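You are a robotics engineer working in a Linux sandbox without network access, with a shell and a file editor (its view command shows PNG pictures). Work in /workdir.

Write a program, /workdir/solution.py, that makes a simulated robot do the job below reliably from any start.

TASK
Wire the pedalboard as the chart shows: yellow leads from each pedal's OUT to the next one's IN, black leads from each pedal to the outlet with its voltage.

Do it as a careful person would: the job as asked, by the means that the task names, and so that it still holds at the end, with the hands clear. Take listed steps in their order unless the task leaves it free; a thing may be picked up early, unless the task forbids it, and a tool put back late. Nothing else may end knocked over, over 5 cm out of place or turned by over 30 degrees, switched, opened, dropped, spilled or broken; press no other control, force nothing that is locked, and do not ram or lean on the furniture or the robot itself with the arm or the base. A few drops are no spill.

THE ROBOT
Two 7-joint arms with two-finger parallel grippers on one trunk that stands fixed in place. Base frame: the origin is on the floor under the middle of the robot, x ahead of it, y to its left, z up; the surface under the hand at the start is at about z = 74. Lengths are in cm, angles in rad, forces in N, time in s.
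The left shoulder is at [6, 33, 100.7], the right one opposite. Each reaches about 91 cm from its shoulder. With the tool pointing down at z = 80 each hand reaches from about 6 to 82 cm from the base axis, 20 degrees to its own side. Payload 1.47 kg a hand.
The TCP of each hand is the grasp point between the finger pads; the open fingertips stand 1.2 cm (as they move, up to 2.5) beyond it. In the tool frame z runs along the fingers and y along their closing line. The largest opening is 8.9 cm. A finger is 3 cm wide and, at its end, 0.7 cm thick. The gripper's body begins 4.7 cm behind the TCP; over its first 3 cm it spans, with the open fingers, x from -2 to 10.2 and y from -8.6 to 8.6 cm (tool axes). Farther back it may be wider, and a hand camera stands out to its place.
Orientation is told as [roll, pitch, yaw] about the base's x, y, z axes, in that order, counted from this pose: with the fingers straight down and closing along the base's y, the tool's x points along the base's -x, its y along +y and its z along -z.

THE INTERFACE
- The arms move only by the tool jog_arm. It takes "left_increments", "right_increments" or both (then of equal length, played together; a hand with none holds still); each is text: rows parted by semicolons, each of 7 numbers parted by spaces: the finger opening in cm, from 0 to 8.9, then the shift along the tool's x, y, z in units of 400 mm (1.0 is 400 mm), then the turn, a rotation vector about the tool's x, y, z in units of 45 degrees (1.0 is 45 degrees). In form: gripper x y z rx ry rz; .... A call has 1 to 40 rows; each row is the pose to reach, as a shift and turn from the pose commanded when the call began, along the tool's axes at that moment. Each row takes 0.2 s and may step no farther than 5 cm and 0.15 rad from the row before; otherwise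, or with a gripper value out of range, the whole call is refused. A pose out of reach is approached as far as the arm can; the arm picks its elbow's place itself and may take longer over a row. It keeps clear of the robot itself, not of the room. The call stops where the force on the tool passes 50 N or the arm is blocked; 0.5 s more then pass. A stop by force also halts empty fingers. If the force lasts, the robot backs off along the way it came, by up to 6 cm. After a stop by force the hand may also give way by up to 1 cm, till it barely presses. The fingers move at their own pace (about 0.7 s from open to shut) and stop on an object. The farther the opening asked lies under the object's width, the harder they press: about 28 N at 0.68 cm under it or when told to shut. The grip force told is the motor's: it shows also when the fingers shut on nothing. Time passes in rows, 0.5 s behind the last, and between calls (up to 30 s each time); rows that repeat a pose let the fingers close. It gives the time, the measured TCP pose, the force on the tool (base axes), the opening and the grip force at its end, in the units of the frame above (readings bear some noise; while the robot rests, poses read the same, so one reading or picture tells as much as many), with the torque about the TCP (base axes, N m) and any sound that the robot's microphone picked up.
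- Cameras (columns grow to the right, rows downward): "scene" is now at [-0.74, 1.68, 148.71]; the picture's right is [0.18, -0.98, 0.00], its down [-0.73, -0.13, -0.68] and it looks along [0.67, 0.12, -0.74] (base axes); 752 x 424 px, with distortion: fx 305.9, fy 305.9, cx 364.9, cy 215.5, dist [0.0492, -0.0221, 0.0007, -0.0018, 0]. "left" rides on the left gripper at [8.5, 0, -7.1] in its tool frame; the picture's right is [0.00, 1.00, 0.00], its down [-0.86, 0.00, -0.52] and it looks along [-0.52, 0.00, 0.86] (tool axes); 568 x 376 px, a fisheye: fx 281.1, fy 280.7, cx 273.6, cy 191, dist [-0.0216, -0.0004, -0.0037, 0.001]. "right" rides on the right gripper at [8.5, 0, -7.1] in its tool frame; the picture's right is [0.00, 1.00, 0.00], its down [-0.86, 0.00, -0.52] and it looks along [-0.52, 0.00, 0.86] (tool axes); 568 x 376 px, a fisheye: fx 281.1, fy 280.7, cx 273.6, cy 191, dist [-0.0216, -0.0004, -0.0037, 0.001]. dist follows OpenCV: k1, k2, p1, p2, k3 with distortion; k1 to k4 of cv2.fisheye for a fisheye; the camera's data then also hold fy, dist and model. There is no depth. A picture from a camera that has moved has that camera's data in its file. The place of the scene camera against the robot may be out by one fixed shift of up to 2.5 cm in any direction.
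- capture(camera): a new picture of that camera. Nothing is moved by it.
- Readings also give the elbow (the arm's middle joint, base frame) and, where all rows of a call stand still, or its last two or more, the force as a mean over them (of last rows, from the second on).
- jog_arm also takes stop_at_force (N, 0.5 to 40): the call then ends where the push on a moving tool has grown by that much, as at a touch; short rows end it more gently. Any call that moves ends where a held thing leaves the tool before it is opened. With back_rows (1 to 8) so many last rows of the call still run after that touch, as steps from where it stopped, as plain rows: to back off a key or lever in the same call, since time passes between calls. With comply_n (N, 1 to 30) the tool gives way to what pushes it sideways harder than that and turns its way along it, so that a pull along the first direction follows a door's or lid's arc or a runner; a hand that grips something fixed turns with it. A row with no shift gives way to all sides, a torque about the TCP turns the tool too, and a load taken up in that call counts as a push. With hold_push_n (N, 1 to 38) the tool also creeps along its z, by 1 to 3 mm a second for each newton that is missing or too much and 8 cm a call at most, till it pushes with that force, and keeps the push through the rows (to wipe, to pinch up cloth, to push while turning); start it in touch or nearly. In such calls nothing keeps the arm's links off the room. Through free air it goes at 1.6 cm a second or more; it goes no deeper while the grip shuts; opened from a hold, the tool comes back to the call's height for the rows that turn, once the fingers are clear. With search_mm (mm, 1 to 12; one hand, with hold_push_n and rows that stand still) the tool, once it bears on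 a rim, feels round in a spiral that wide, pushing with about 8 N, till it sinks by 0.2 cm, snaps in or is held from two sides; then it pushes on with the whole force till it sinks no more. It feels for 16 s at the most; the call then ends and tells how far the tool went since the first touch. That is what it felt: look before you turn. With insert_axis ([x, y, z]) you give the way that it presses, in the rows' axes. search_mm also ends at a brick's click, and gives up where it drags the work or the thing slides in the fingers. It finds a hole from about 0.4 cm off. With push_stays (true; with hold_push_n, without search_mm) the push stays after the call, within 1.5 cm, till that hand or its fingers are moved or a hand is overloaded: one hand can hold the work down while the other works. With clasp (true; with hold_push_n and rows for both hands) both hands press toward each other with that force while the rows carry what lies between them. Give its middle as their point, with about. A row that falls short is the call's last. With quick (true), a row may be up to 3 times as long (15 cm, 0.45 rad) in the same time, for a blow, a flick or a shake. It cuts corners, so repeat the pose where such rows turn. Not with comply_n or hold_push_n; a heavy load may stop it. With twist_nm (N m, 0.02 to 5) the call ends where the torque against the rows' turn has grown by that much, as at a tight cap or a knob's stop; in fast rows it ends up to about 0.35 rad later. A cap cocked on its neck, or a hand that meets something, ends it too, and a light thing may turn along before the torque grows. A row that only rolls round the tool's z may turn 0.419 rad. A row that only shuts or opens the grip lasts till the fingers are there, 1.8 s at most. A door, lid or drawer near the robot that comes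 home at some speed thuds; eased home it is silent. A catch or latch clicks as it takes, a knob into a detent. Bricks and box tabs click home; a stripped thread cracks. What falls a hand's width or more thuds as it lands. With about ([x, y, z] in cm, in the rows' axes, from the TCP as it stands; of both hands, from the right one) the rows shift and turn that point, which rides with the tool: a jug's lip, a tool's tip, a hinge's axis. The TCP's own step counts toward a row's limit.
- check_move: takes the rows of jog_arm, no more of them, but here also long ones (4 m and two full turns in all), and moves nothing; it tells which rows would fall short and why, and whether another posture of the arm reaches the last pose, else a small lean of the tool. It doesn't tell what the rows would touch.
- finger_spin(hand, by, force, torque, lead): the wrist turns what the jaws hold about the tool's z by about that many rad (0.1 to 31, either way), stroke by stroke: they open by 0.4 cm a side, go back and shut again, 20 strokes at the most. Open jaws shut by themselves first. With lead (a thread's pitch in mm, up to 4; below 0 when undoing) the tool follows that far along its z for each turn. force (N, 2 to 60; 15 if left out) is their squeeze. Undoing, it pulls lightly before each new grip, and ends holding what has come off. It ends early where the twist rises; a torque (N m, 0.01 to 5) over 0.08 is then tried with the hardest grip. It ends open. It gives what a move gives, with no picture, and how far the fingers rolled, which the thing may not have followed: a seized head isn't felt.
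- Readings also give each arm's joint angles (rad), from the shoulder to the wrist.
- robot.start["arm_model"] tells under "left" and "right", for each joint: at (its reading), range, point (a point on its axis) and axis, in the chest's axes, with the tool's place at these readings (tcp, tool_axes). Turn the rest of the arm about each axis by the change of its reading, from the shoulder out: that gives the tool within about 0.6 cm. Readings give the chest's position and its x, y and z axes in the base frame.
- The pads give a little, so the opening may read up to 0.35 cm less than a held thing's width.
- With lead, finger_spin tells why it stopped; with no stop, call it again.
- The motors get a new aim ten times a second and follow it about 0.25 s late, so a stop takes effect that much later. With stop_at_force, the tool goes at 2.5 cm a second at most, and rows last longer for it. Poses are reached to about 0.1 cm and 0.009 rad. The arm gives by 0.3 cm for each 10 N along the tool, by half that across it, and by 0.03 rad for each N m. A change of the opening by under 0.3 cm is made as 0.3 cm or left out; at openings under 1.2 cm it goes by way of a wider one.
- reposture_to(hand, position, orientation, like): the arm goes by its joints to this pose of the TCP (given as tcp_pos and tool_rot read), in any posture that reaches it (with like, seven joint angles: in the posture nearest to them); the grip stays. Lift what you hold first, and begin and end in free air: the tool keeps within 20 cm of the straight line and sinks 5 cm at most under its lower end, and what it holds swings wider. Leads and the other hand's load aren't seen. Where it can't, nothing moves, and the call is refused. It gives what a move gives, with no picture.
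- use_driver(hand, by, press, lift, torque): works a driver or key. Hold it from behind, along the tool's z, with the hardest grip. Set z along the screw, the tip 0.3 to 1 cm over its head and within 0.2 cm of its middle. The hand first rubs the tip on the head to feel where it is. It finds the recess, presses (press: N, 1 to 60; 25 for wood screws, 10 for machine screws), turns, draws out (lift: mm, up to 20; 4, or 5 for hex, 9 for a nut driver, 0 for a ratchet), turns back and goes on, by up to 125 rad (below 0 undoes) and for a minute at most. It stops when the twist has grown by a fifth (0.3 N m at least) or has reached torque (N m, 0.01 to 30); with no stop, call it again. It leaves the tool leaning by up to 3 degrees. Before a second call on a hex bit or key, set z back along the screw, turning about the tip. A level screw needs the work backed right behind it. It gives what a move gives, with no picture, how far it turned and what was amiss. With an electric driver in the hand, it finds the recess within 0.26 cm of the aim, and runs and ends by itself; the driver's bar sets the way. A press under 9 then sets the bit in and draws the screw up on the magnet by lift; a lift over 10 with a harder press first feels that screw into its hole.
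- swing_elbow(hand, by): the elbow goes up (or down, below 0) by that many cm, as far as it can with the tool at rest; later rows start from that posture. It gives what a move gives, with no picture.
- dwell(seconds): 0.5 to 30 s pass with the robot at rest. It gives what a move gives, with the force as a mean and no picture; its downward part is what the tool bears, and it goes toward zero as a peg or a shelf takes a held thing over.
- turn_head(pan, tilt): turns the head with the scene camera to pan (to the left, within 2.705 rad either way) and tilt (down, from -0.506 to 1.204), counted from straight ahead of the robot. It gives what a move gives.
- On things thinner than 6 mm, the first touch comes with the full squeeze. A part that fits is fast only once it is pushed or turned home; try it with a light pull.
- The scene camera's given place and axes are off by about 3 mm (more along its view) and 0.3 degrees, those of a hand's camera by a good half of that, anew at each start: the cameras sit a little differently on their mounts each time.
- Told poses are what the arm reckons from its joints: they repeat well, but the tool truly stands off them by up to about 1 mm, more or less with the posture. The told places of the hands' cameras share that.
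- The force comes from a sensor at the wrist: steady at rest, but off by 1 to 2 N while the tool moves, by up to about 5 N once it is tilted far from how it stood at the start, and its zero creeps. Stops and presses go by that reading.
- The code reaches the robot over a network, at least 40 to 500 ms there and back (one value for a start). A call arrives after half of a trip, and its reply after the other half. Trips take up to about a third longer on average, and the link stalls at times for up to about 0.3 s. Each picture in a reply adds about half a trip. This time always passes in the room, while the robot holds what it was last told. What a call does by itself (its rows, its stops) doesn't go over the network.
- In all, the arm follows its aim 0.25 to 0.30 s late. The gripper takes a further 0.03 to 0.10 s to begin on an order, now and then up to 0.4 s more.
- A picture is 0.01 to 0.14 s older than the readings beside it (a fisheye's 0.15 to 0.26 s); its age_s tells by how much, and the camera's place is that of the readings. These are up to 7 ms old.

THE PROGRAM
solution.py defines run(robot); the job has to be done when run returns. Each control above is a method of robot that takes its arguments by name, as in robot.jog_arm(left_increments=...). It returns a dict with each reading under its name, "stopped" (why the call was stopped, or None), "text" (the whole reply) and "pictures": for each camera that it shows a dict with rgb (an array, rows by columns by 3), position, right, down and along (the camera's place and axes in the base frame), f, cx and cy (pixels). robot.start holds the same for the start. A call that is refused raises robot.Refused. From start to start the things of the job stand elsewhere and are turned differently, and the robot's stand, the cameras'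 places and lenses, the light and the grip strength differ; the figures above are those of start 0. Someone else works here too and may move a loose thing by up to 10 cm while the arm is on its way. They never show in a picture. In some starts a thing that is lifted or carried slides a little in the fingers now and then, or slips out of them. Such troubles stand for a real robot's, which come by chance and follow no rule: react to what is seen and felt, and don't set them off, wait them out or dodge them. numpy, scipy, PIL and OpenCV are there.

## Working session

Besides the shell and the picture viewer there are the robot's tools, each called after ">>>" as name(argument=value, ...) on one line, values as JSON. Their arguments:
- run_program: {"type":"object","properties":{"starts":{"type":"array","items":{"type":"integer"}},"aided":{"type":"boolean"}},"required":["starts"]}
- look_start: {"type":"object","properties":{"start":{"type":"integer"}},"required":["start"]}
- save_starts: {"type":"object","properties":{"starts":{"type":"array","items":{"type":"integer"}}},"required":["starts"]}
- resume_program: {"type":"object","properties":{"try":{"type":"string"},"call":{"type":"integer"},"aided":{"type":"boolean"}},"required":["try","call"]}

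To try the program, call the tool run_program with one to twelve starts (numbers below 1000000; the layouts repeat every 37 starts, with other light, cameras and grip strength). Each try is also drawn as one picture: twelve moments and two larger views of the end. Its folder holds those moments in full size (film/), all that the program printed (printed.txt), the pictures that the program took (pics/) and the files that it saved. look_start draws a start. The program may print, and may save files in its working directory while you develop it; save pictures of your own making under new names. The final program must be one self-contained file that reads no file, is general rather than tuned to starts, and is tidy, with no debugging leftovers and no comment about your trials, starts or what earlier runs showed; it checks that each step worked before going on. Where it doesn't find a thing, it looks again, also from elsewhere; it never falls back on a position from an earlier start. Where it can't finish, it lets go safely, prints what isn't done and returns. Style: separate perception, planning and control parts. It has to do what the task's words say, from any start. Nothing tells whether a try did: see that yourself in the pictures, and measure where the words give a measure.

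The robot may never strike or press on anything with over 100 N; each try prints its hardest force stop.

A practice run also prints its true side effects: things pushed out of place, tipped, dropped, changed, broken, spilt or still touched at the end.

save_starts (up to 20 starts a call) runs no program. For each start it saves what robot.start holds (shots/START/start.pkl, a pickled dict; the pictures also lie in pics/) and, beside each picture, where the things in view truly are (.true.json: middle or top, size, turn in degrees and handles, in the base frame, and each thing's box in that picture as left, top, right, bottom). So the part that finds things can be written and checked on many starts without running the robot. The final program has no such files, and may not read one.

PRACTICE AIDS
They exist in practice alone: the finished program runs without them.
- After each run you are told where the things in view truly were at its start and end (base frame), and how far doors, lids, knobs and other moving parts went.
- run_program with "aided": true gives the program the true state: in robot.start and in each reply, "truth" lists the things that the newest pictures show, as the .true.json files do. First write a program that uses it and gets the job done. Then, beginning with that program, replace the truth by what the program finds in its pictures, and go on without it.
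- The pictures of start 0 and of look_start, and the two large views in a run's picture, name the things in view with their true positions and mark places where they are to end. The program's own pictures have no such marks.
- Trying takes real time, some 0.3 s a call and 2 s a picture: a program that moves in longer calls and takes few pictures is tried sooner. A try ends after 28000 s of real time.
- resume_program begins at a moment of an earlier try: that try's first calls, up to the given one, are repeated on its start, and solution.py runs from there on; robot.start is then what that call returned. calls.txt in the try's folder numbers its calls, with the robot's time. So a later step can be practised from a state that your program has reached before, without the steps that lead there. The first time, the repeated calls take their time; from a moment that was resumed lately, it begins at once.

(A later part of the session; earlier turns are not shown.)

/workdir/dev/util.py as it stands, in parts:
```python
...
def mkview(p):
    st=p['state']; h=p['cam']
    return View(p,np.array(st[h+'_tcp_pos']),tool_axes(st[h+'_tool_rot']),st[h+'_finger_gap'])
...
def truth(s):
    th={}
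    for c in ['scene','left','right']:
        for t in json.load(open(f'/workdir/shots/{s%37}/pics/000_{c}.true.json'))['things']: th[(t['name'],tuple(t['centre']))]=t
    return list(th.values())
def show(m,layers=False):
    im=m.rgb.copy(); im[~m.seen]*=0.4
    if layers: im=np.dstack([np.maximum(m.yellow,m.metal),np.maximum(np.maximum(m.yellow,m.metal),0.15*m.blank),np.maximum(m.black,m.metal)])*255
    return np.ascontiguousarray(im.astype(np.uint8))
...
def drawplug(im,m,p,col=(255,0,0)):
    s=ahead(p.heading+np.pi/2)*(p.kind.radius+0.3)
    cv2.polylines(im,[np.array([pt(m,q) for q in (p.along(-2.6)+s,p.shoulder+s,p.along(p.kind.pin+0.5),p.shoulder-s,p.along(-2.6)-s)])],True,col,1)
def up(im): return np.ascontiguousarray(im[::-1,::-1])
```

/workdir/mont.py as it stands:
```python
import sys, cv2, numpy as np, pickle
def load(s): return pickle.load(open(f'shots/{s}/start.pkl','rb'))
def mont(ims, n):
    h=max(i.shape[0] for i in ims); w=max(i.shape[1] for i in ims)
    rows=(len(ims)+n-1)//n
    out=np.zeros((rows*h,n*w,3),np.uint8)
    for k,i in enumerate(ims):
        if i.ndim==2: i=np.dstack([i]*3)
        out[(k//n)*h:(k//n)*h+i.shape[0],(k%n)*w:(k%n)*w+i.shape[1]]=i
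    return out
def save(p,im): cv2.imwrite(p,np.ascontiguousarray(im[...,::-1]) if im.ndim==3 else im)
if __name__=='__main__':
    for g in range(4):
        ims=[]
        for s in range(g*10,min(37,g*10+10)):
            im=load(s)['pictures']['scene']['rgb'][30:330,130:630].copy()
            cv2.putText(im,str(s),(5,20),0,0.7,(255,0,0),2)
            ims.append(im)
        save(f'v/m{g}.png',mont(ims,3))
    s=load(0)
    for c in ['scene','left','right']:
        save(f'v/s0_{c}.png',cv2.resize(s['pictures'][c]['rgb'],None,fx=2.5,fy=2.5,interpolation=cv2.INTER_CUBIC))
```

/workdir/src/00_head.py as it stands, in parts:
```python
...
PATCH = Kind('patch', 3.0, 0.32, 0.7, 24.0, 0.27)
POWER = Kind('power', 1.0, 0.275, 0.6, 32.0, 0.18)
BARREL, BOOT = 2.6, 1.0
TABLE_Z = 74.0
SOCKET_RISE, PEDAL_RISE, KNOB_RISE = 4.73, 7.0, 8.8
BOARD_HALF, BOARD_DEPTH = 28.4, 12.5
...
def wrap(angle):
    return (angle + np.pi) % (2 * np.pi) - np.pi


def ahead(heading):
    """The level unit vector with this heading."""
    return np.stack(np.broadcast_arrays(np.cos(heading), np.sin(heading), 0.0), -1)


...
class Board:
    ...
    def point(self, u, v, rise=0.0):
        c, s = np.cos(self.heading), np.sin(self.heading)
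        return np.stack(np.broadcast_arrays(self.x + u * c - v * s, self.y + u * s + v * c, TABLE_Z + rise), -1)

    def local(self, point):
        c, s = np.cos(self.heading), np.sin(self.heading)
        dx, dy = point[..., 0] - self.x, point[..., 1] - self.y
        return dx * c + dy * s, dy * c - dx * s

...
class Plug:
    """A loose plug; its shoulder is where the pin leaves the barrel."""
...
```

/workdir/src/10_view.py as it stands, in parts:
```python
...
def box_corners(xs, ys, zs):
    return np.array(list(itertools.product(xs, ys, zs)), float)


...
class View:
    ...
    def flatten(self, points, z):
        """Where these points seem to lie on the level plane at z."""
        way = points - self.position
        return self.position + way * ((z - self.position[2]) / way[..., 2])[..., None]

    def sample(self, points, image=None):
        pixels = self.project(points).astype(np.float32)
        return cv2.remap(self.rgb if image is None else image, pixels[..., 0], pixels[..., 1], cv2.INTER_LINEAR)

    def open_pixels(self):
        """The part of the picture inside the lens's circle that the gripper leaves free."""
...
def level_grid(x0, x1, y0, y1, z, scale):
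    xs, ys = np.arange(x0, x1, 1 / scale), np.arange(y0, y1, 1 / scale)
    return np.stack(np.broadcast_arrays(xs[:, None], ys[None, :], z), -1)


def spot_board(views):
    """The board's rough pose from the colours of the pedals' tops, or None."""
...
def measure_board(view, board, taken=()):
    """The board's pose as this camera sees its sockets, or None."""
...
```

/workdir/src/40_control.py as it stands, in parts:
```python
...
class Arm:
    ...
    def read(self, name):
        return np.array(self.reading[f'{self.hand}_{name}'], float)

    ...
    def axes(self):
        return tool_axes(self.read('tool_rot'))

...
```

>>> run_program(starts=[12,13,16,17,21,24,26,33])

```text
start 12: the program ran to its end; ended at 56 s after 34 calls; force stops 0; side effects: none; picture: runs/011_start12/film.png
truly, at the start (base frame, cm): patch lead middle [35.2, 32.3, 74.3]; patch plug middle [36.5, 41.8, 74.7], turned -39.0 degrees; patch plug middle [40.3, 40.5, 74.7], turned -56.0 degrees; patch lead middle [43.3, 12.4, 74.3]; patch plug middle [46.8, 21.3, 74.7], turned -52.0 degrees; patch plug middle [50.1, 19.1, 74.7], turned -69.0 degrees; patch lead middle [46.5, -9.9, 74.5]; patch plug middle [45.7, -3.1, 74.7], turned -150.0 degrees; patch plug middle [49.3, -1.4, 74.7], turned -145.0 degrees; power lead middle [52.6, 47.7, 74.3]; power plug middle [43.2, 51.6, 74.6], turned -123.0 degrees; power plug middle [45.4, 54.9, 74.6], turned -124.0 degrees; power lead middle [59.6, 43.3, 74.3]; power plug middle [50.6, 38.4, 74.6], turned 59.0 degrees; power plug middle [49.6, 42.3, 74.6], turned -160.0 degrees; power lead middle [57.5, -18.3, 74.4]
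truly, at the end (base frame, cm): patch lead middle [35.2, 32.3, 74.3]; patch plug middle [36.5, 41.8, 74.7], turned -39.0 degrees; patch plug middle [40.3, 40.5, 74.7], turned -56.0 degrees; patch lead middle [43.3, 12.4, 74.3]; patch plug middle [46.8, 21.3, 74.7], turned -52.0 degrees; patch plug middle [50.1, 19.1, 74.7], turned -69.0 degrees; patch lead middle [46.5, -9.9, 74.5]; patch plug middle [45.7, -3.1, 74.7], turned -150.0 degrees; patch plug middle [49.3, -1.4, 74.7], turned -145.0 degrees; power lead middle [52.6, 47.7, 74.3]; power plug middle [43.2, 51.6, 74.6], turned -123.0 degrees; power plug middle [45.4, 54.9, 74.6], turned -124.0 degrees; power lead middle [59.6, 43.3, 74.3]; power plug middle [50.6, 38.4, 74.6], turned 59.0 degrees; power plug middle [49.6, 42.3, 74.6], turned -160.0 degrees; power lead middle [57.5, -18.3, 74.4]

start 13: the program ran to its end; ended at 48 s after 30 calls; force stops 0; side effects: none; picture: runs/011_start13/film.png
truly, at the start (base frame, cm): patch lead middle [59.5, 11.9, 74.3]; patch plug middle [52.7, 18.6, 74.7], turned 14.0 degrees; patch plug middle [56.0, 20.8, 74.7], turned -3.0 degrees; patch lead middle [49.9, -2.9, 74.3]; patch plug middle [51.6, 6.5, 74.7], turned -41.0 degrees; patch plug middle [55.3, 5.0, 74.7], turned -58.0 degrees; patch lead middle [58.5, -21.2, 74.3]; patch plug middle [54.8, -12.3, 74.7], turned -8.0 degrees; patch plug middle [58.7, -11.6, 74.7], turned -24.0 degrees; power lead middle [58.3, 38.6, 74.3]; power plug middle [48.2, 39.4, 74.6], turned 56.0 degrees; power plug middle [49.3, 43.2, 74.6], turned -90.0 degrees; power lead middle [64.8, 28.9, 74.3]; power plug middle [55.6, 31.5, 74.6], turned 53.0 degrees; power plug middle [57.5, 35.0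, 74.6], turned -113.0 degrees; power lead middle [64.2, -25.6, 74.4]
truly, at the end (base frame, cm): patch lead middle [59.5, 11.9, 74.3]; patch plug middle [52.7, 18.6, 74.7], turned 14.0 degrees; patch plug middle [56.0, 20.8, 74.7], turned -3.0 degrees; patch lead middle [49.9, -2.9, 74.3]; patch plug middle [51.6, 6.5, 74.7], turned -41.0 degrees; patch plug middle [55.3, 5.0, 74.7], turned -58.0 degrees; patch lead middle [58.5, -21.2, 74.3]; patch plug middle [54.8, -12.3, 74.7], turned -8.0 degrees; patch plug middle [58.7, -11.6, 74.7], turned -24.0 degrees; power lead middle [58.3, 38.6, 74.3]; power plug middle [48.2, 39.4, 74.6], turned 56.0 degrees; power plug middle [49.3, 43.2, 74.6], turned -90.0 degrees; power lead middle [64.8, 28.9, 74.3]; power plug middle [55.6, 31.5, 74.6], turned 53.0 degrees; power plug middle [57.5, 35.0, 74.6], turned -113.0 degrees; power lead middle [64.2, -25.6, 74.4]

start 16: the program ran to its end; ended at 45 s after 30 calls; force stops 0; side effects: none; picture: runs/011_start16/film.png
truly, at the start (base frame, cm): patch lead middle [44.1, 19.0, 74.4]; patch plug middle [45.3, 26.7, 74.7], turned -7.0 degrees; patch plug middle [49.3, 26.8, 74.7], turned -171.0 degrees; patch lead middle [41.2, 4.8, 74.3]; patch plug middle [42.8, 14.2, 74.7], turned -74.0 degrees; patch plug middle [46.5, 12.7, 74.7], turned -37.0 degrees; patch lead middle [36.3, -18.3, 74.3]; patch plug middle [37.4, -8.8, 74.7], turned -38.0 degrees; patch plug middle [41.2, -10.2, 74.7], turned -56.0 degrees; power lead middle [55.1, 48.8, 74.4]; power plug middle [45.3, 46.8, 74.6], turned -81.0 degrees; power plug middle [45.2, 50.8, 74.6], turned 89.0 degrees; power lead middle [56.3, 42.2, 74.4]; power plug middle [48.9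, 35.2, 74.6], turned -58.0 degrees; power plug middle [46.8, 38.7, 74.6], turned -60.0 degrees; power lead middle [55.6, -20.1, 74.4]
truly, at the end (base frame, cm): patch lead middle [44.1, 19.0, 74.4]; patch plug middle [45.3, 26.7, 74.7], turned -7.0 degrees; patch plug middle [49.3, 26.8, 74.7], turned -171.0 degrees; patch lead middle [41.2, 4.8, 74.3]; patch plug middle [42.8, 14.2, 74.7], turned -74.0 degrees; patch plug middle [46.5, 12.7, 74.7], turned -37.0 degrees; patch lead middle [36.3, -18.3, 74.3]; patch plug middle [37.4, -8.8, 74.7], turned -38.0 degrees; patch plug middle [41.2, -10.2, 74.7], turned -56.0 degrees; power lead middle [55.1, 48.8, 74.4]; power plug middle [45.3, 46.8, 74.6], turned -81.0 degrees; power plug middle [45.2, 50.8, 74.6], turned 89.0 degrees; power lead middle [56.3, 42.2, 74.4]; power plug middle [48.9, 35.2, 74.6], turned -58.0 degrees; power plug middle [46.8, 38.7, 74.6], turned -60.0 degrees; power lead middle [55.6, -20.1, 74.4]

start 17: the program ran to its end; ended at 36 s after 26 calls; force stops 0; side effects: none; picture: runs/011_start17/film.png
truly, at the start (base frame, cm): patch lead middle [47.6, 12.6, 74.3]; patch plug middle [46.1, 22.1, 74.7], turned -22.0 degrees; patch plug middle [50.1, 21.9, 74.7], turned -39.0 degrees; patch lead middle [39.1, -3.3, 74.3]; patch plug middle [35.7, 5.7, 74.7], turned -11.0 degrees; patch plug middle [39.7, 6.2, 74.7], turned -28.0 degrees; patch lead middle [38.4, -27.2, 74.3]; patch plug middle [35.5, -18.1, 74.7], turned -14.0 degrees; patch plug middle [39.5, -17.7, 74.7], turned -31.0 degrees; power lead middle [69.2, 31.9, 74.4]; power plug middle [59.2, 29.8, 74.6], turned -87.0 degrees; power plug middle [59.3, 33.2, 74.6], turned -89.0 degrees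; power lead middle [59.8, 33.1, 74.2]; power plug middle [49.7, 32.0, 74.6], turned 71.0 degrees; power plug middle [50.2, 35.9, 74.6], turned -73.0 degrees; power lead middle [56.7, -28.8, 74.2]
truly, at the end (base frame, cm): patch lead middle [47.6, 12.6, 74.3]; patch plug middle [46.1, 22.1, 74.7], turned -22.0 degrees; patch plug middle [50.1, 21.9, 74.7], turned -39.0 degrees; patch lead middle [39.1, -3.3, 74.3]; patch plug middle [35.7, 5.7, 74.7], turned -11.0 degrees; patch plug middle [39.7, 6.2, 74.7], turned -28.0 degrees; patch lead middle [38.4, -27.2, 74.3]; patch plug middle [35.5, -18.1, 74.7], turned -14.0 degrees; patch plug middle [39.5, -17.7, 74.7], turned -31.0 degrees; power lead middle [69.2, 31.9, 74.4]; power plug middle [59.2, 29.8, 74.6], turned -87.0 degrees; power plug middle [59.3, 33.2, 74.6], turned -89.0 degrees; power lead middle [59.8, 33.1, 74.2]; power plug middle [49.7, 32.0, 74.6], turned 71.0 degrees; power plug middle [50.2, 35.9, 74.6], turned -73.0 degrees; power lead middle [56.7, -28.8, 74.2]

start 21: the program ran to its end; ended at 39 s after 26 calls; force stops 0; side effects: none; picture: runs/011_start21/film.png
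truly, at the start (base frame, cm): patch lead middle [33.5, 32.1, 74.3]; patch plug middle [35.8, 41.4, 74.7], turned -45.0 degrees; patch plug middle [39.4, 39.6, 74.7], turned -62.0 degrees; patch lead middle [45.0, 7.2, 74.3]; patch plug middle [38.3, 14.1, 74.7], turned 10.0 degrees; patch plug middle [41.7, 16.2, 74.7], turned 0.0 degrees; patch lead middle [42.5, -10.0, 74.3]; patch plug middle [39.6, -2.4, 74.7], turned 20.0 degrees; patch plug middle [43.1, -0.4, 74.7], turned -35.0 degrees; power lead middle [59.2, 52.4, 74.3]; power plug middle [49.1, 51.7, 74.6], turned 65.0 degrees; power plug middle [49.6, 55.6, 74.6], turned -33.0 degrees; power lead middle [63.3, 46.0, 74.3]; power plug middle [53.4, 44.4, 74.6], turned 70.0 degrees; power plug middle [53.5, 48.4, 74.6], turned -28.0 degrees; power lead middle [54.4, -14.1, 74.2]
truly, at the end (base frame, cm): patch lead middle [33.5, 32.1, 74.3]; patch plug middle [35.8, 41.4, 74.7], turned -45.0 degrees; patch plug middle [39.4, 39.6, 74.7], turned -62.0 degrees; patch lead middle [45.0, 7.2, 74.3]; patch plug middle [38.3, 14.1, 74.7], turned 10.0 degrees; patch plug middle [41.7, 16.2, 74.7], turned 0.0 degrees; patch lead middle [42.5, -10.0, 74.3]; patch plug middle [39.6, -2.4, 74.7], turned 20.0 degrees; patch plug middle [43.1, -0.4, 74.7], turned -35.0 degrees; power lead middle [59.2, 52.4, 74.3]; power plug middle [49.1, 51.7, 74.6], turned 65.0 degrees; power plug middle [49.6, 55.6, 74.6], turned -33.0 degrees; power lead middle [63.3, 46.0, 74.3]; power plug middle [53.4, 44.4, 74.6], turned 70.0 degrees; power plug middle [53.5, 48.4, 74.6], turned -28.0 degrees; power lead middle [54.4, -14.1, 74.2]

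start 24: the program ran to its end; ended at 56 s after 34 calls; force stops 0; side effects: none; picture: runs/011_start24/film.png
truly, at the start (base frame, cm): patch lead middle [36.0, 21.6, 74.3]; patch plug middle [35.5, 31.2, 74.7], turned -28.0 degrees; patch plug middle [39.5, 30.5, 74.7], turned -46.0 degrees; patch lead middle [39.9, 0.7, 74.3]; patch plug middle [33.2, 7.5, 74.7], turned 10.0 degrees; patch plug middle [36.5, 9.7, 74.7], turned 2.0 degrees; patch lead middle [41.8, -16.9, 74.3]; patch plug middle [38.2, -8.7, 74.7], turned 6.0 degrees; patch plug middle [41.9, -7.2, 74.7], turned 6.0 degrees; power lead middle [51.5, 53.8, 74.3]; power plug middle [41.6, 51.4, 74.6], turned 74.0 degrees; power plug middle [41.5, 55.4, 74.6], turned -24.0 degrees; power lead middle [53.6, 42.1, 74.2]; power plug middle [45.8, 35.4, 74.6], turned 97.0 degrees; power plug middle [45.0, 39.3, 74.6], turned -76.0 degrees; power lead middle [52.2, -13.4, 78.7]
truly, at the end (base frame, cm): patch lead middle [36.0, 21.6, 74.3]; patch plug middle [35.5, 31.2, 74.7], turned -28.0 degrees; patch plug middle [39.5, 30.5, 74.7], turned -46.0 degrees; patch lead middle [39.9, 0.7, 74.3]; patch plug middle [33.2, 7.5, 74.7], turned 10.0 degrees; patch plug middle [36.5, 9.7, 74.7], turned 2.0 degrees; patch lead middle [41.8, -16.9, 74.3]; patch plug middle [38.2, -8.7, 74.7], turned 6.0 degrees; patch plug middle [41.9, -7.2, 74.7], turned 6.0 degrees; power lead middle [51.5, 53.8, 74.3]; power plug middle [41.6, 51.4, 74.6], turned 74.0 degrees; power plug middle [41.5, 55.4, 74.6], turned -24.0 degrees; power lead middle [53.6, 42.1, 74.2]; power plug middle [45.8, 35.4, 74.6], turned 97.0 degrees; power plug middle [45.0, 39.3, 74.6], turned -76.0 degrees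; power lead middle [52.2, -13.4, 78.7]

start 26: the program ran to its end; ended at 40 s after 26 calls; force stops 0; side effects: none; picture: runs/011_start26/film.png
truly, at the start (base frame, cm): patch lead middle [41.3, 21.3, 74.3]; patch plug middle [34.8, 28.4, 74.7], turned 11.0 degrees; patch plug middle [38.3, 30.4, 74.7], turned -6.0 degrees; patch lead middle [35.7, 5.5, 74.3]; patch plug middle [32.9, 14.6, 74.7], turned -13.0 degrees; patch plug middle [36.8, 15.0, 74.7], turned -73.0 degrees; patch lead middle [36.7, -10.4, 74.3]; patch plug middle [35.8, -0.9, 74.8], turned -55.0 degrees; patch plug middle [39.7, -1.3, 74.7], turned -19.0 degrees; power lead middle [47.2, 50.6, 74.3]; power plug middle [37.3, 48.6, 74.6], turned 72.0 degrees; power plug middle [37.3, 52.6, 74.6], turned -26.0 degrees; power lead middle [56.2, 38.3, 74.3]; power plug middle [46.2, 39.2, 74.6], turned 56.0 degrees; power plug middle [47.3, 43.1, 74.6], turned -48.0 degrees; power lead middle [53.2, -14.7, 74.2]
truly, at the end (base frame, cm): patch lead middle [41.3, 21.3, 74.3]; patch plug middle [34.8, 28.4, 74.7], turned 11.0 degrees; patch plug middle [38.3, 30.4, 74.7], turned -6.0 degrees; patch lead middle [35.7, 5.5, 74.3]; patch plug middle [32.9, 14.6, 74.7], turned -13.0 degrees; patch plug middle [36.8, 15.0, 74.7], turned -73.0 degrees; patch lead middle [36.7, -10.4, 74.3]; patch plug middle [35.8, -0.9, 74.8], turned -55.0 degrees; patch plug middle [39.7, -1.3, 74.7], turned -19.0 degrees; power lead middle [47.2, 50.6, 74.3]; power plug middle [37.3, 48.6, 74.6], turned 72.0 degrees; power plug middle [37.3, 52.6, 74.6], turned -26.0 degrees; power lead middle [56.2, 38.3, 74.3]; power plug middle [46.2, 39.2, 74.6], turned 56.0 degrees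; power plug middle [47.3, 43.1, 74.6], turned -48.0 degrees; power lead middle [53.2, -14.7, 74.2]

start 33: the program ran to its end; ended at 55 s after 34 calls; force stops 0; side effects: none; picture: runs/011_start33/film.png
truly, at the start (base frame, cm): patch lead middle [31.2, 14.6, 74.3]; patch plug middle [29.8, 24.1, 74.7], turned -23.0 degrees; patch plug middle [33.7, 23.8, 74.7], turned -40.0 degrees; patch lead middle [34.7, -7.0, 74.3]; patch plug middle [37.6, 2.1, 74.7], turned -52.0 degrees; patch plug middle [41.1, 0.1, 74.7], turned -63.0 degrees; patch lead middle [39.2, -21.0, 74.3]; patch plug middle [37.4, -12.4, 74.7], turned 3.0 degrees; patch plug middle [41.2, -11.5, 74.7], turned -160.0 degrees; power lead middle [50.0, 42.3, 74.4]; power plug middle [39.9, 42.2, 74.6], turned -93.0 degrees; power plug middle [40.6, 46.0, 74.6], turned -101.0 degrees; power lead middle [55.6, 37.5, 74.3]; power plug middle [46.2, 33.5, 74.6], turned -71.0 degrees; power plug middle [45.6, 37.4, 74.6], turned -96.0 degrees; power lead middle [52.8, -25.9, 74.2]
truly, at the end (base frame, cm): patch lead middle [31.2, 14.6, 74.3]; patch plug middle [29.8, 24.1, 74.7], turned -23.0 degrees; patch plug middle [33.7, 23.8, 74.7], turned -40.0 degrees; patch lead middle [34.7, -7.0, 74.3]; patch plug middle [37.6, 2.1, 74.7], turned -52.0 degrees; patch plug middle [41.1, 0.1, 74.7], turned -63.0 degrees; patch lead middle [39.2, -21.0, 74.3]; patch plug middle [37.4, -12.4, 74.7], turned 3.0 degrees; patch plug middle [41.2, -11.5, 74.7], turned -160.0 degrees; power lead middle [50.0, 42.3, 74.4]; power plug middle [39.9, 42.2, 74.6], turned -93.0 degrees; power plug middle [40.6, 46.0, 74.6], turned -101.0 degrees; power lead middle [55.6, 37.5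, 74.3]; power plug middle [46.2, 33.5, 74.6], turned -71.0 degrees; power plug middle [45.6, 37.4, 74.6], turned -96.0 degrees; power lead middle [52.8, -25.9, 74.2]
```

```bash
cd /workdir; cat >> dev/util.py <<'E'
def shot(d,i): return mkview(pickle.load(open(f'/workdir/runs/{d}/shot{i:03d}.pkl','rb')))
def nshots(d): return len(glob.glob(f'/workdir/runs/{d}/shot[0-9]*.pkl'))
def allshots(d): return [shot(d,i) for i in range(nshots(d))]
def tilt_of(v): return np.arcsin(v.axes[2,0])
E
grep -h -e Board -e None -e REFUSED runs/011*/log.txt | sed 's/np.float64//g' | awk '{printf "%s ", substr($0,1,14); if (NR%5==0) print ""}'; python - <<'E'
exec(open('/workdir/dev/util.py').read())
ims=[]
for s in (12,13,16,17,21,24,26,33):
    V=allshots(f'011_start{s}')
    O=[v for v in V if abs(tilt_of(v)-0.33)<0.03]
    ims+=[v.rgb[:300,40:520].astype(np.uint8) for v in O]
save('v/a.png',mont(ims,4))
E
```

```text
Board(x=(58.0) Board(x=(57.52 Board(x=(57.66 Board(x=(68.5) Board(x=(68.76 
Board(x=(68.71 Board(x=(54.0) Board(x=(53.72 Board(x=(53.88 Board(x=(59.0) 
Board(x=(58.56 Board(x=(58.41 Board(x=(54.0) Board(x=(53.20 Board(x=(53.18 
Board(x=(51.0) Board(x=(50.44 Board(x=(50.59 Board(x=(54.5) Board(x=(54.14 
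Board(x=(54.40 Board(x=(56.0) Board(x=(55.34 Board(x=(55.32 
```

View /workdir/v/a.png

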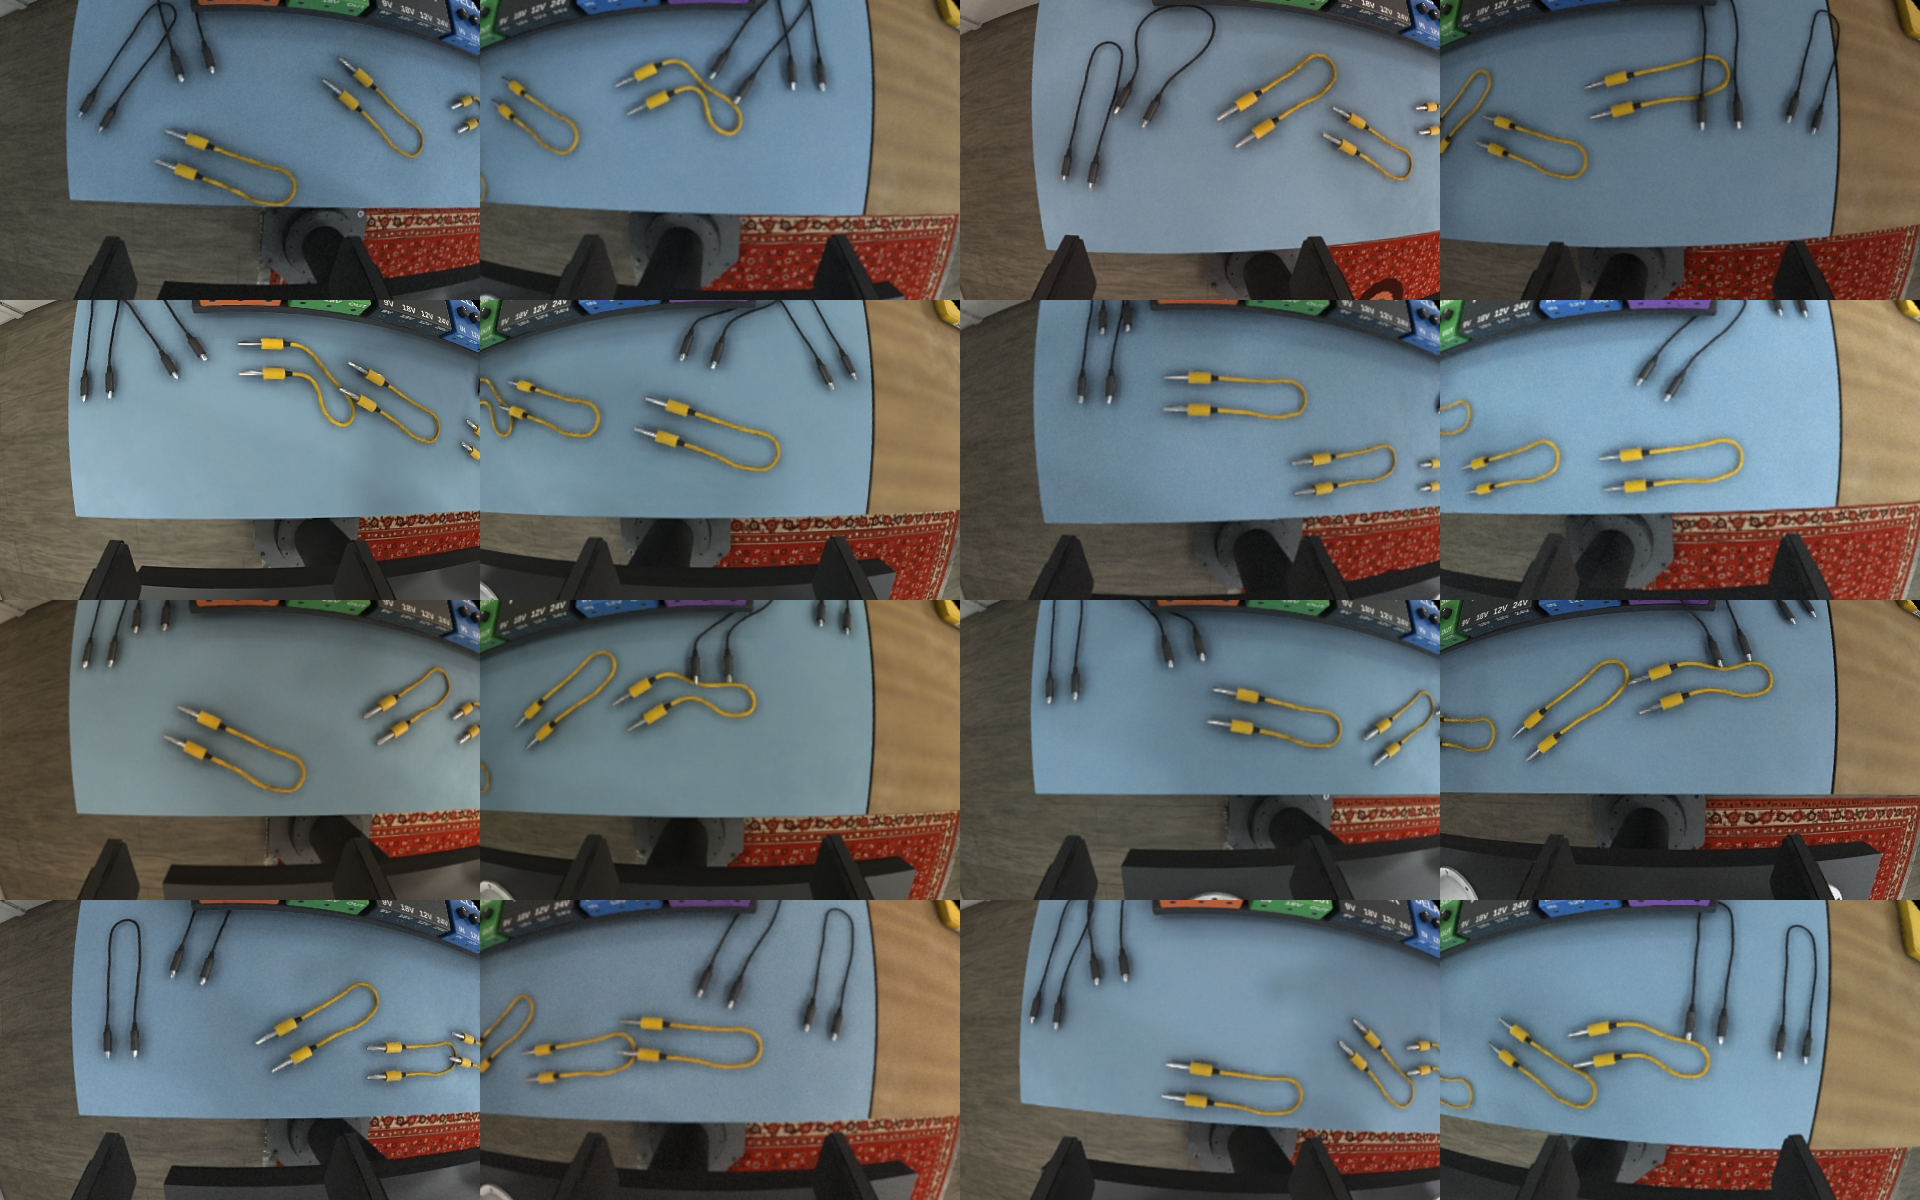

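```bash
cd /workdir; python - <<'E'
exec(open('/workdir/dev/util.py').read())
ims=[]
V=allshots('011_start24')
ims+=[V[1].rgb[:300,40:520].astype(np.uint8)]+[v.rgb[:300,40:520].astype(np.uint8) for v in V if abs(tilt_of(v)-0.65)<0.03][1:]
for s in (12,21,26):
    V=allshots(f'011_start{s}')
    ims+=[v.rgb[:300,40:520].astype(np.uint8) for v in V if abs(tilt_of(v)-0.1)<0.03][-2:]
save('v/a.png',mont(ims,4))
print([(s,t['centre']) for s in range(37) for t in truth(s) if t['centre'][2]>75.0])
E
```

```text
[(24, [52.2, -13.4, 78.7])]
```

View /workdir/v/a.png

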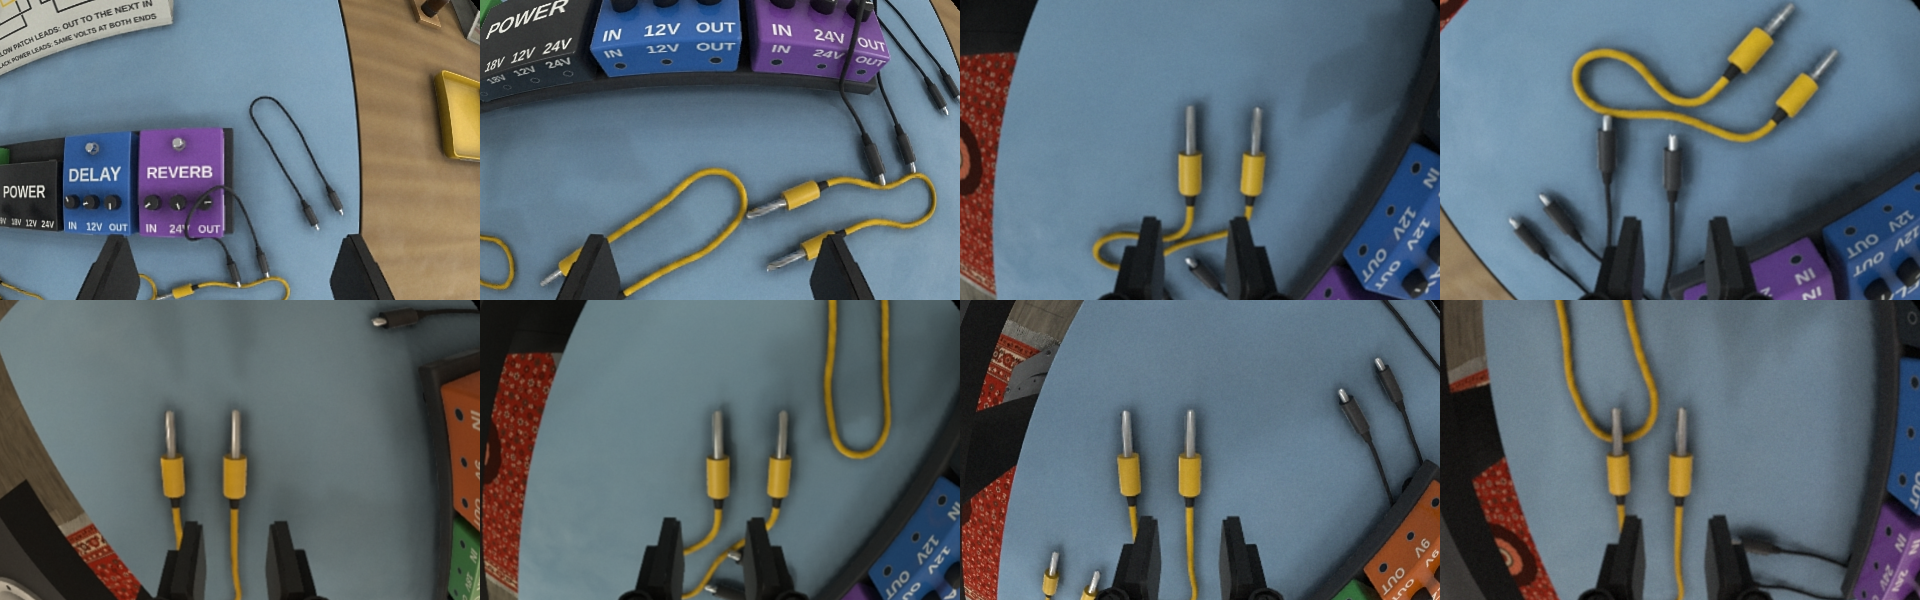

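```bash
cd /workdir; cat > src/20_table.py <<'E'
def disc(radius):
    size = 2 * int(round(radius)) + 1
    return cv2.getStructuringElement(cv2.MORPH_ELLIPSE, (size, size))


def ramp(value, low, high):
    return np.clip((value - low) / (high - low), 0, 1)


def masked_blur(image, mask, sigma):
    """The image smoothed over the masked pixels alone, and carried on into the gaps between them."""
    total, weight = 0.0, 1e-12
    for scale, share in ((1, 1.0), (4, 0.02), (16, 1e-4)):
        small = [cv2.resize(layer, None, fx=1 / (2 * scale), fy=1 / (2 * scale), interpolation=cv2.INTER_AREA)
                 for layer in (image * mask, mask)]
        blurred = [cv2.resize(cv2.GaussianBlur(layer, (0, 0), sigma / 2), image.shape[::-1]) for layer in small]
        total, weight = total + share * blurred[0], weight + share * blurred[1]
    return total / weight


class TableMap:
    """What one view shows of the leads, laid flat at the height of a lying plug."""
    SCALE = 8
    Z = TABLE_Z + 0.55

    def __init__(self, view, board):
        self.view, self.board = view, board
        span = min(1.4 * (view.position[2] - TABLE_Z), 42)
        self.grid = level_grid(*(view.position[:2, None] + [-span, span]).ravel(), self.Z, self.SCALE)
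        self.origin = self.grid[0, 0]
        self.rgb = view.sample(self.grid)
        self.seen = (view.sample(self.grid, view.open_pixels()) > 0.99) & ~self._behind_board()
        self._classify()

    def cells(self, points):
        return (points[..., :2] - self.origin[:2]) * self.SCALE

    def read(self, layer, points, outside=0.0):
        cells = np.moveaxis(self.cells(points), -1, 0)
        return ndimage.map_coordinates(layer, cells, np.float32, order=1, cval=outside)

    def colour(self, kind):
        return self.yellow if kind is PATCH else self.black

    def _behind_board(self):
        corners = box_corners((-0.5, BOARD_DEPTH), (-BOARD_HALF - 0.1, BOARD_HALF + 0.1), (1.4, 3.0))
        cases = box_corners((-0.1, BOARD_DEPTH), (-BOARD_HALF + 1.2, BOARD_HALF - 1.2), (PEDAL_RISE + 0.2,))
        flat = self.view.flatten(self.board.point(*np.r_[corners, cases].T), self.Z)
        hidden = np.zeros(self.grid.shape[:2], np.uint8)
        cv2.fillConvexPoly(hidden, cv2.convexHull(np.round(self.cells(flat)[:, ::-1]).astype(np.int32)), 1)
        return hidden > 0

    def _find_top(self, blank):
        """The table top: the hull of the large blank patches."""
        count, labels, stats, _ = cv2.connectedComponentsWithStats(blank.astype(np.uint8))
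        large = np.flatnonzero(stats[1:, cv2.CC_STAT_AREA] > 60 * self.SCALE ** 2) + 1
        top = np.zeros(blank.shape, np.uint8)
        if len(large):
            cv2.fillConvexPoly(top, cv2.convexHull(cv2.findNonZero(np.isin(labels, large).astype(np.uint8))), 1)
        return top > 0

    def _classify(self):
        """Split the picture into table top, yellow, black and bare metal, each from 0 to 1."""
        red, green, blue = cv2.split(cv2.GaussianBlur(self.rgb, (0, 0), 0.6))
        u, v = self.board.local(self.grid)
        tint = cv2.GaussianBlur((blue - red) / (blue + red + 20), (0, 0), 1.2)
        sure = self.seen & (u > -22) & (abs(v) < 42)
        usual_tint, usual_blue = (np.median(layer[sure if sure.sum() > 500 else self.seen]) for layer in (tint, blue))
        blank = self.seen & (tint > 0.35 * usual_tint) & (blue > 0.35 * usual_blue)
        blank = cv2.morphologyEx(blank.astype(np.uint8), cv2.MORPH_OPEN, disc(3))
        self.top = self._find_top(blank)
        inner = (cv2.erode(blank, disc(2)) * self.top).astype(np.float32)
        light, warmth = (masked_blur(layer, inner, self.SCALE) + 1e-3 for layer in (blue, red / (blue + 5)))

        on = self.seen & self.top
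        self.yellow = ramp(((red + green) / 2 - blue) / light, -0.08, 0.42) * on
        plain = ramp(self.yellow, 0.6, 0.2) * on
        self.black = ramp(blue / light, 0.72, 0.42) * ramp(red / light, 0.85, 0.6) * plain
        grey = ramp((red / (blue + 5) - warmth) / np.maximum(1 - warmth, 0.15), 0.15, 0.55)
        self.metal = np.maximum(grey * ramp(red / light / warmth, 0.6, 0.95), ramp(red / light / warmth, 1.15, 1.4))
        self.metal *= plain
        self.pin = np.maximum(self.metal, np.maximum(grey * plain, self.black) * 0.8)
        self.thing = np.maximum(self.yellow, np.maximum(self.black, self.metal))

    def _plug_score(self, kind, shoulders, headings):
        """How well a plug of this kind fits at each of these places, at most 1."""
        way, side = ahead(headings), ahead(headings + np.pi / 2)

        def mean(layer, alongs, acrosses):
            spots = np.array(list(itertools.product(alongs, acrosses)))
            points = shoulders[..., None, :] + spots[:, :1] * way[..., None, :] + spots[:, 1:] * side[..., None, :]
            return self.read(layer, points).mean(-1)

        colour, body = self.colour(kind), (-0.45, -1.0, -1.6, -2.2)
        barrel = mean(colour, body, (-kind.radius + 0.2, 0, kind.radius - 0.2))
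        beside = mean(colour, body, (-kind.radius - 0.3, kind.radius + 0.3))
        shine, pins = (self.pin, np.linspace(0.5, 2.7, 5)) if kind is PATCH else (self.metal, (0.3, 0.5, 0.7))
        pin = mean(shine, pins, (-0.1, 0.1)) - 0.5 * mean(shine, pins, (-0.7, 0.7))
        boot = mean(self.black, (-3.1, -3.4), (-0.08, 0.08)) - 0.6 * mean(self.black, (-3.3, -3.6), (-0.7, 0.7))
        front = mean(colour, (0.6, 0.85), (-0.45, 0, 0.45))
        fit = 0.3 * barrel - 0.2 * beside + 0.45 * np.minimum(pin / 0.65, 1) + 0.25 * boot - 0.15 * front
        return fit - 1.5 * np.maximum(0.75 - barrel, 0)

    def plugs(self, kind):
        """The loose plugs of this kind."""
        kernel = disc(0.75 * kind.radius * self.SCALE).astype(np.float32)
        thick = cv2.filter2D(self.colour(kind), -1, kernel / kernel.sum()) > 0.7
        middles = self.grid[::2, ::2][thick[::2, ::2]]
        if not len(middles):
            return []
        headings = np.radians(np.arange(0, 360, 10.0))
        shoulders = middles[:, None] + ahead(headings) * BARREL / 2
        scores = self._plug_score(kind, shoulders, np.broadcast_to(headings, shoulders.shape[:2]))
        turns, scores = scores.argmax(1), scores.max(1)
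        found = []
        while scores.max() > 0.35:
            best = scores.argmax()
            plug = self._refine(kind, shoulders[best, turns[best]], headings[turns[best]])
            scores[np.linalg.norm(middles - middles[best], axis=1) < 1.0] = 0
            if plug.score > 0.5 and not any(plug.overlaps(other) for other in found):
                found.append(plug)
        return found

    def _refine(self, kind, shoulder, heading):
        middle = shoulder - ahead(heading) * BARREL / 2
        moves = box_corners(*[np.arange(-2, 3)] * 3)
        for step in (0.16, 0.07):
            middles = middle + moves * [step, step, 0]
            headings = heading + moves[:, 2] * step / 2
            scores = self._plug_score(kind, middles + ahead(headings) * BARREL / 2, headings)
            weight = np.exp((scores - scores.max()) / 0.012)
            middle, heading = weight @ middles / weight.sum(), weight @ headings / weight.sum()
        middle = self.view.flatten(middle, TABLE_Z + kind.radius)
        return Plug(kind, middle + ahead(heading) * BARREL / 2, wrap(heading), scores.max(),
                    np.linalg.norm(middle - self.view.position))
E
python - <<'E'
s=open('/workdir/src/00_head.py').read()
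s+='''
    def overlaps(self, other):
        """Whether both are sightings of the same barrel."""
        way = (other.middle - self.middle)[:2]
        along = way @ ahead(self.heading)[:2]
        return abs(along) < 2.2 and way @ way - along ** 2 < 0.9 ** 2
'''
open('/workdir/src/00_head.py','w').write(s)
E
cat > dev/t_plug.py <<'E'
exec(open('/workdir/dev/util.py').read())
ims=[]
for d in sorted(glob.glob('runs/009_*')+glob.glob('runs/011_*')):
    d=d[5:]; s=int(d.split('start')[1]); V=allshots(d)
    b=spot_board(V[:2]); b=measure_board(V[2],b)
    T=[t for t in truth(s) if 'plug' in t['name']]
    line=f'{s} '
    for i,v in enumerate(V):
        if abs(tilt_of(v)-0.65)<0.03 or tilt_of(v)>0.7: continue
        t0=time.time(); m=TableMap(v,b); t1=time.time(); P=m.plugs(PATCH)+m.plugs(POWER); t2=time.time()
        E=[]
        for p in P:
            c=p.along((p.kind.pin-3.6)/2); dd=[c[:2]-t['centre'][:2] for t in T]; dd=min(dd,key=np.linalg.norm)
            if np.linalg.norm(dd)<2 and p.range<(21 if tilt_of(v)<0.2 else 99): E.append(dd@ahead(p.heading)[:2])
        line+=f"|{i}: {len(P)} {min([p.score for p in P] or [0]):.2f} {np.mean(E or [0]):.2f} "
        if str(s) in sys.argv[1:] and abs(tilt_of(v)-0.33)<0.03:
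            for lay in (0,1):
                im=show(m,lay)
                for p in P: drawplug(im,m,p)
                ims.append(up(im)[180:480])
    print(line,'%.2f %.2f'%(t1-t0,t2-t1))
if ims: save('/workdir/v/a.png',mont(ims,2))
E
sed -i 's/0.15\*m.blank/0.15*m.top/' dev/util.py; python dev/t_plug.py 1 12
```

```text
1 |0: 4 0.61 -0.64 |1: 8 0.62 0.12 |3: 10 0.61 -0.20 |4: 3 0.78 -0.03 |6: 9 0.67 0.23 |7: 4 0.52 -0.14 |8: 2 0.91 0.00  0.04 0.03
12 |0: 6 0.63 0.03 |1: 6 0.52 0.51 |3: 10 0.75 0.07 |4: 4 0.97 -0.07 |5: 7 0.73 0.03 |7: 7 0.59 0.35 |8: 3 0.82 0.03 |9: 6 0.76 0.37  0.04 0.07
13 |0: 8 0.73 0.04 |1: 10 0.68 0.20 |3: 10 0.69 -0.06 |4: 4 0.65 -0.48 |6: 10 0.58 0.35 |7: 2 0.82 -0.43 |8: 6 0.85 0.00  0.04 0.08
16 |0: 4 0.93 0.00 |1: 5 0.51 0.20 |3: 10 0.53 0.03 |4: 3 0.96 -0.24 |5: 4 0.87 -0.08 |7: 8 0.73 0.27 |8: 4 0.95 -0.15  0.04 0.05
17 |0: 5 0.71 0.02 |1: 7 0.62 0.42 |3: 8 0.70 0.07 |4: 3 0.93 -0.06 |6: 5 0.79 0.28 |7: 4 0.83 0.07  0.04 0.05
21 |0: 5 0.55 -0.36 |1: 6 0.52 0.59 |3: 6 0.51 -0.27 |4: 2 0.55 -0.17 |6: 8 0.68 0.07 |7: 3 0.66 -0.08  0.05 0.06
24 |0: 4 0.57 -0.30 |1: 6 0.83 0.11 |3: 8 0.83 -0.02 |4: 4 0.95 -0.02 |5: 6 0.69 0.02 |7: 7 0.69 0.09 |8: 2 0.98 -0.03 |9: 7 0.61 0.21  0.04 0.09
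26 |0: 5 0.77 -0.02 |1: 2 0.80 0.00 |3: 10 0.72 -0.15 |4: 5 0.76 0.19 |6: 10 0.58 0.55 |7: 2 0.87 -0.05  0.05 0.06
33 |0: 3 0.71 -0.16 |1: 2 0.65 0.19 |3: 10 0.71 -0.11 |4: 3 0.97 -0.23 |5: 4 0.90 -0.05 |7: 7 0.93 0.28 |8: 2 0.98 -0.05 |9: 6 0.93 0.00  0.04 0.07
```

View /workdir/v/a.png

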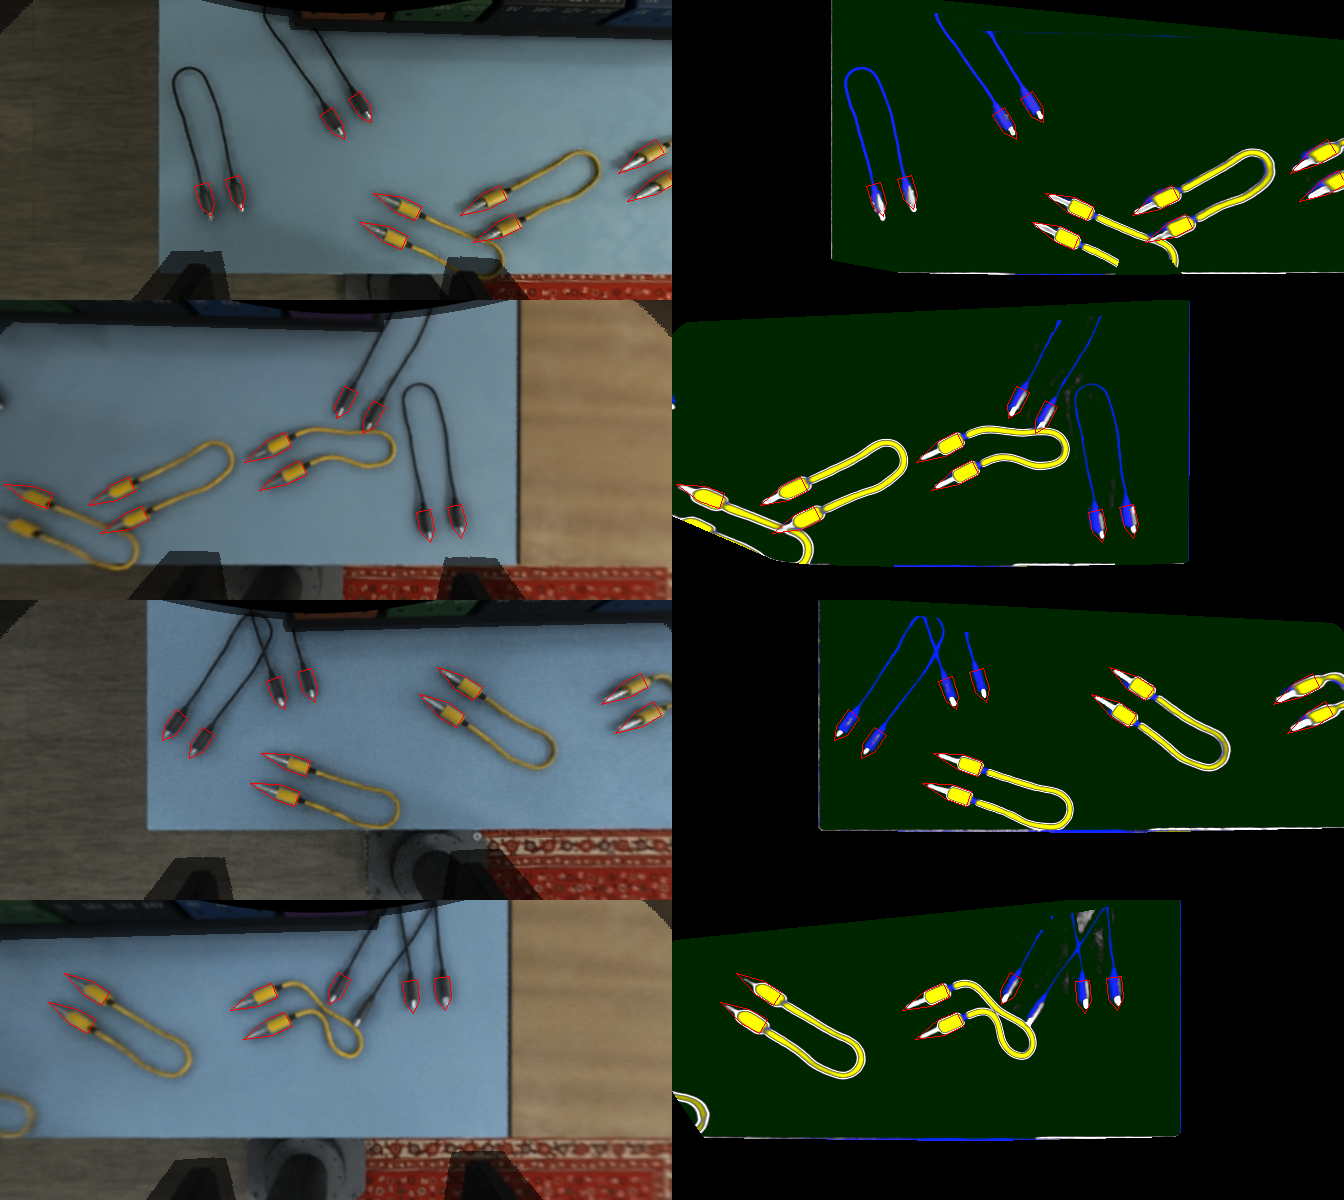

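```bash
cd /workdir; python - <<'E'
exec(open('/workdir/dev/util.py').read())
R={'pin':[], 'barrel':[], 'boot':[]}
for d in sorted(glob.glob('runs/009_*')+glob.glob('runs/011_*')):
    d=d[5:]; V=allshots(d); b=spot_board(V[:2]); b=measure_board(V[2],b)
    for v in V[3:]:
        if abs(tilt_of(v)-0.65)<0.03: continue
        m=TableMap(v,b); g=m.rgb[...,1].copy()
        for p in m.plugs(POWER):
            sd=ahead(p.heading+np.pi/2)
            bg=np.median([m.read(g,p.along(np.arange(-2,3.))+s*sd) for s in (-1.6,1.6)])
            R['pin'].append(m.read(g,p.along(np.arange(0.1,1,0.1))).max()/bg)
            B=np.array([m.read(g,p.along(np.arange(-2.2,-0.6,0.2))+s*sd).mean() for s in np.arange(-0.4,0.41,0.1)])/bg
            R['barrel'].append(B.max()); R['boot'].append(B.mean())
for k in R: print(k,len(R[k]),np.percentile(R[k],[0,5,25,50,75,95,100]))
E
```

```text
pin 115 [0.65 1.01 1.24 1.46 1.65 1.91 2.07]
barrel 115 [0.26 0.38 0.43 0.49 0.56 0.62 0.79]
boot 115 [0.23 0.31 0.38 0.41 0.45 0.5  0.53]
```

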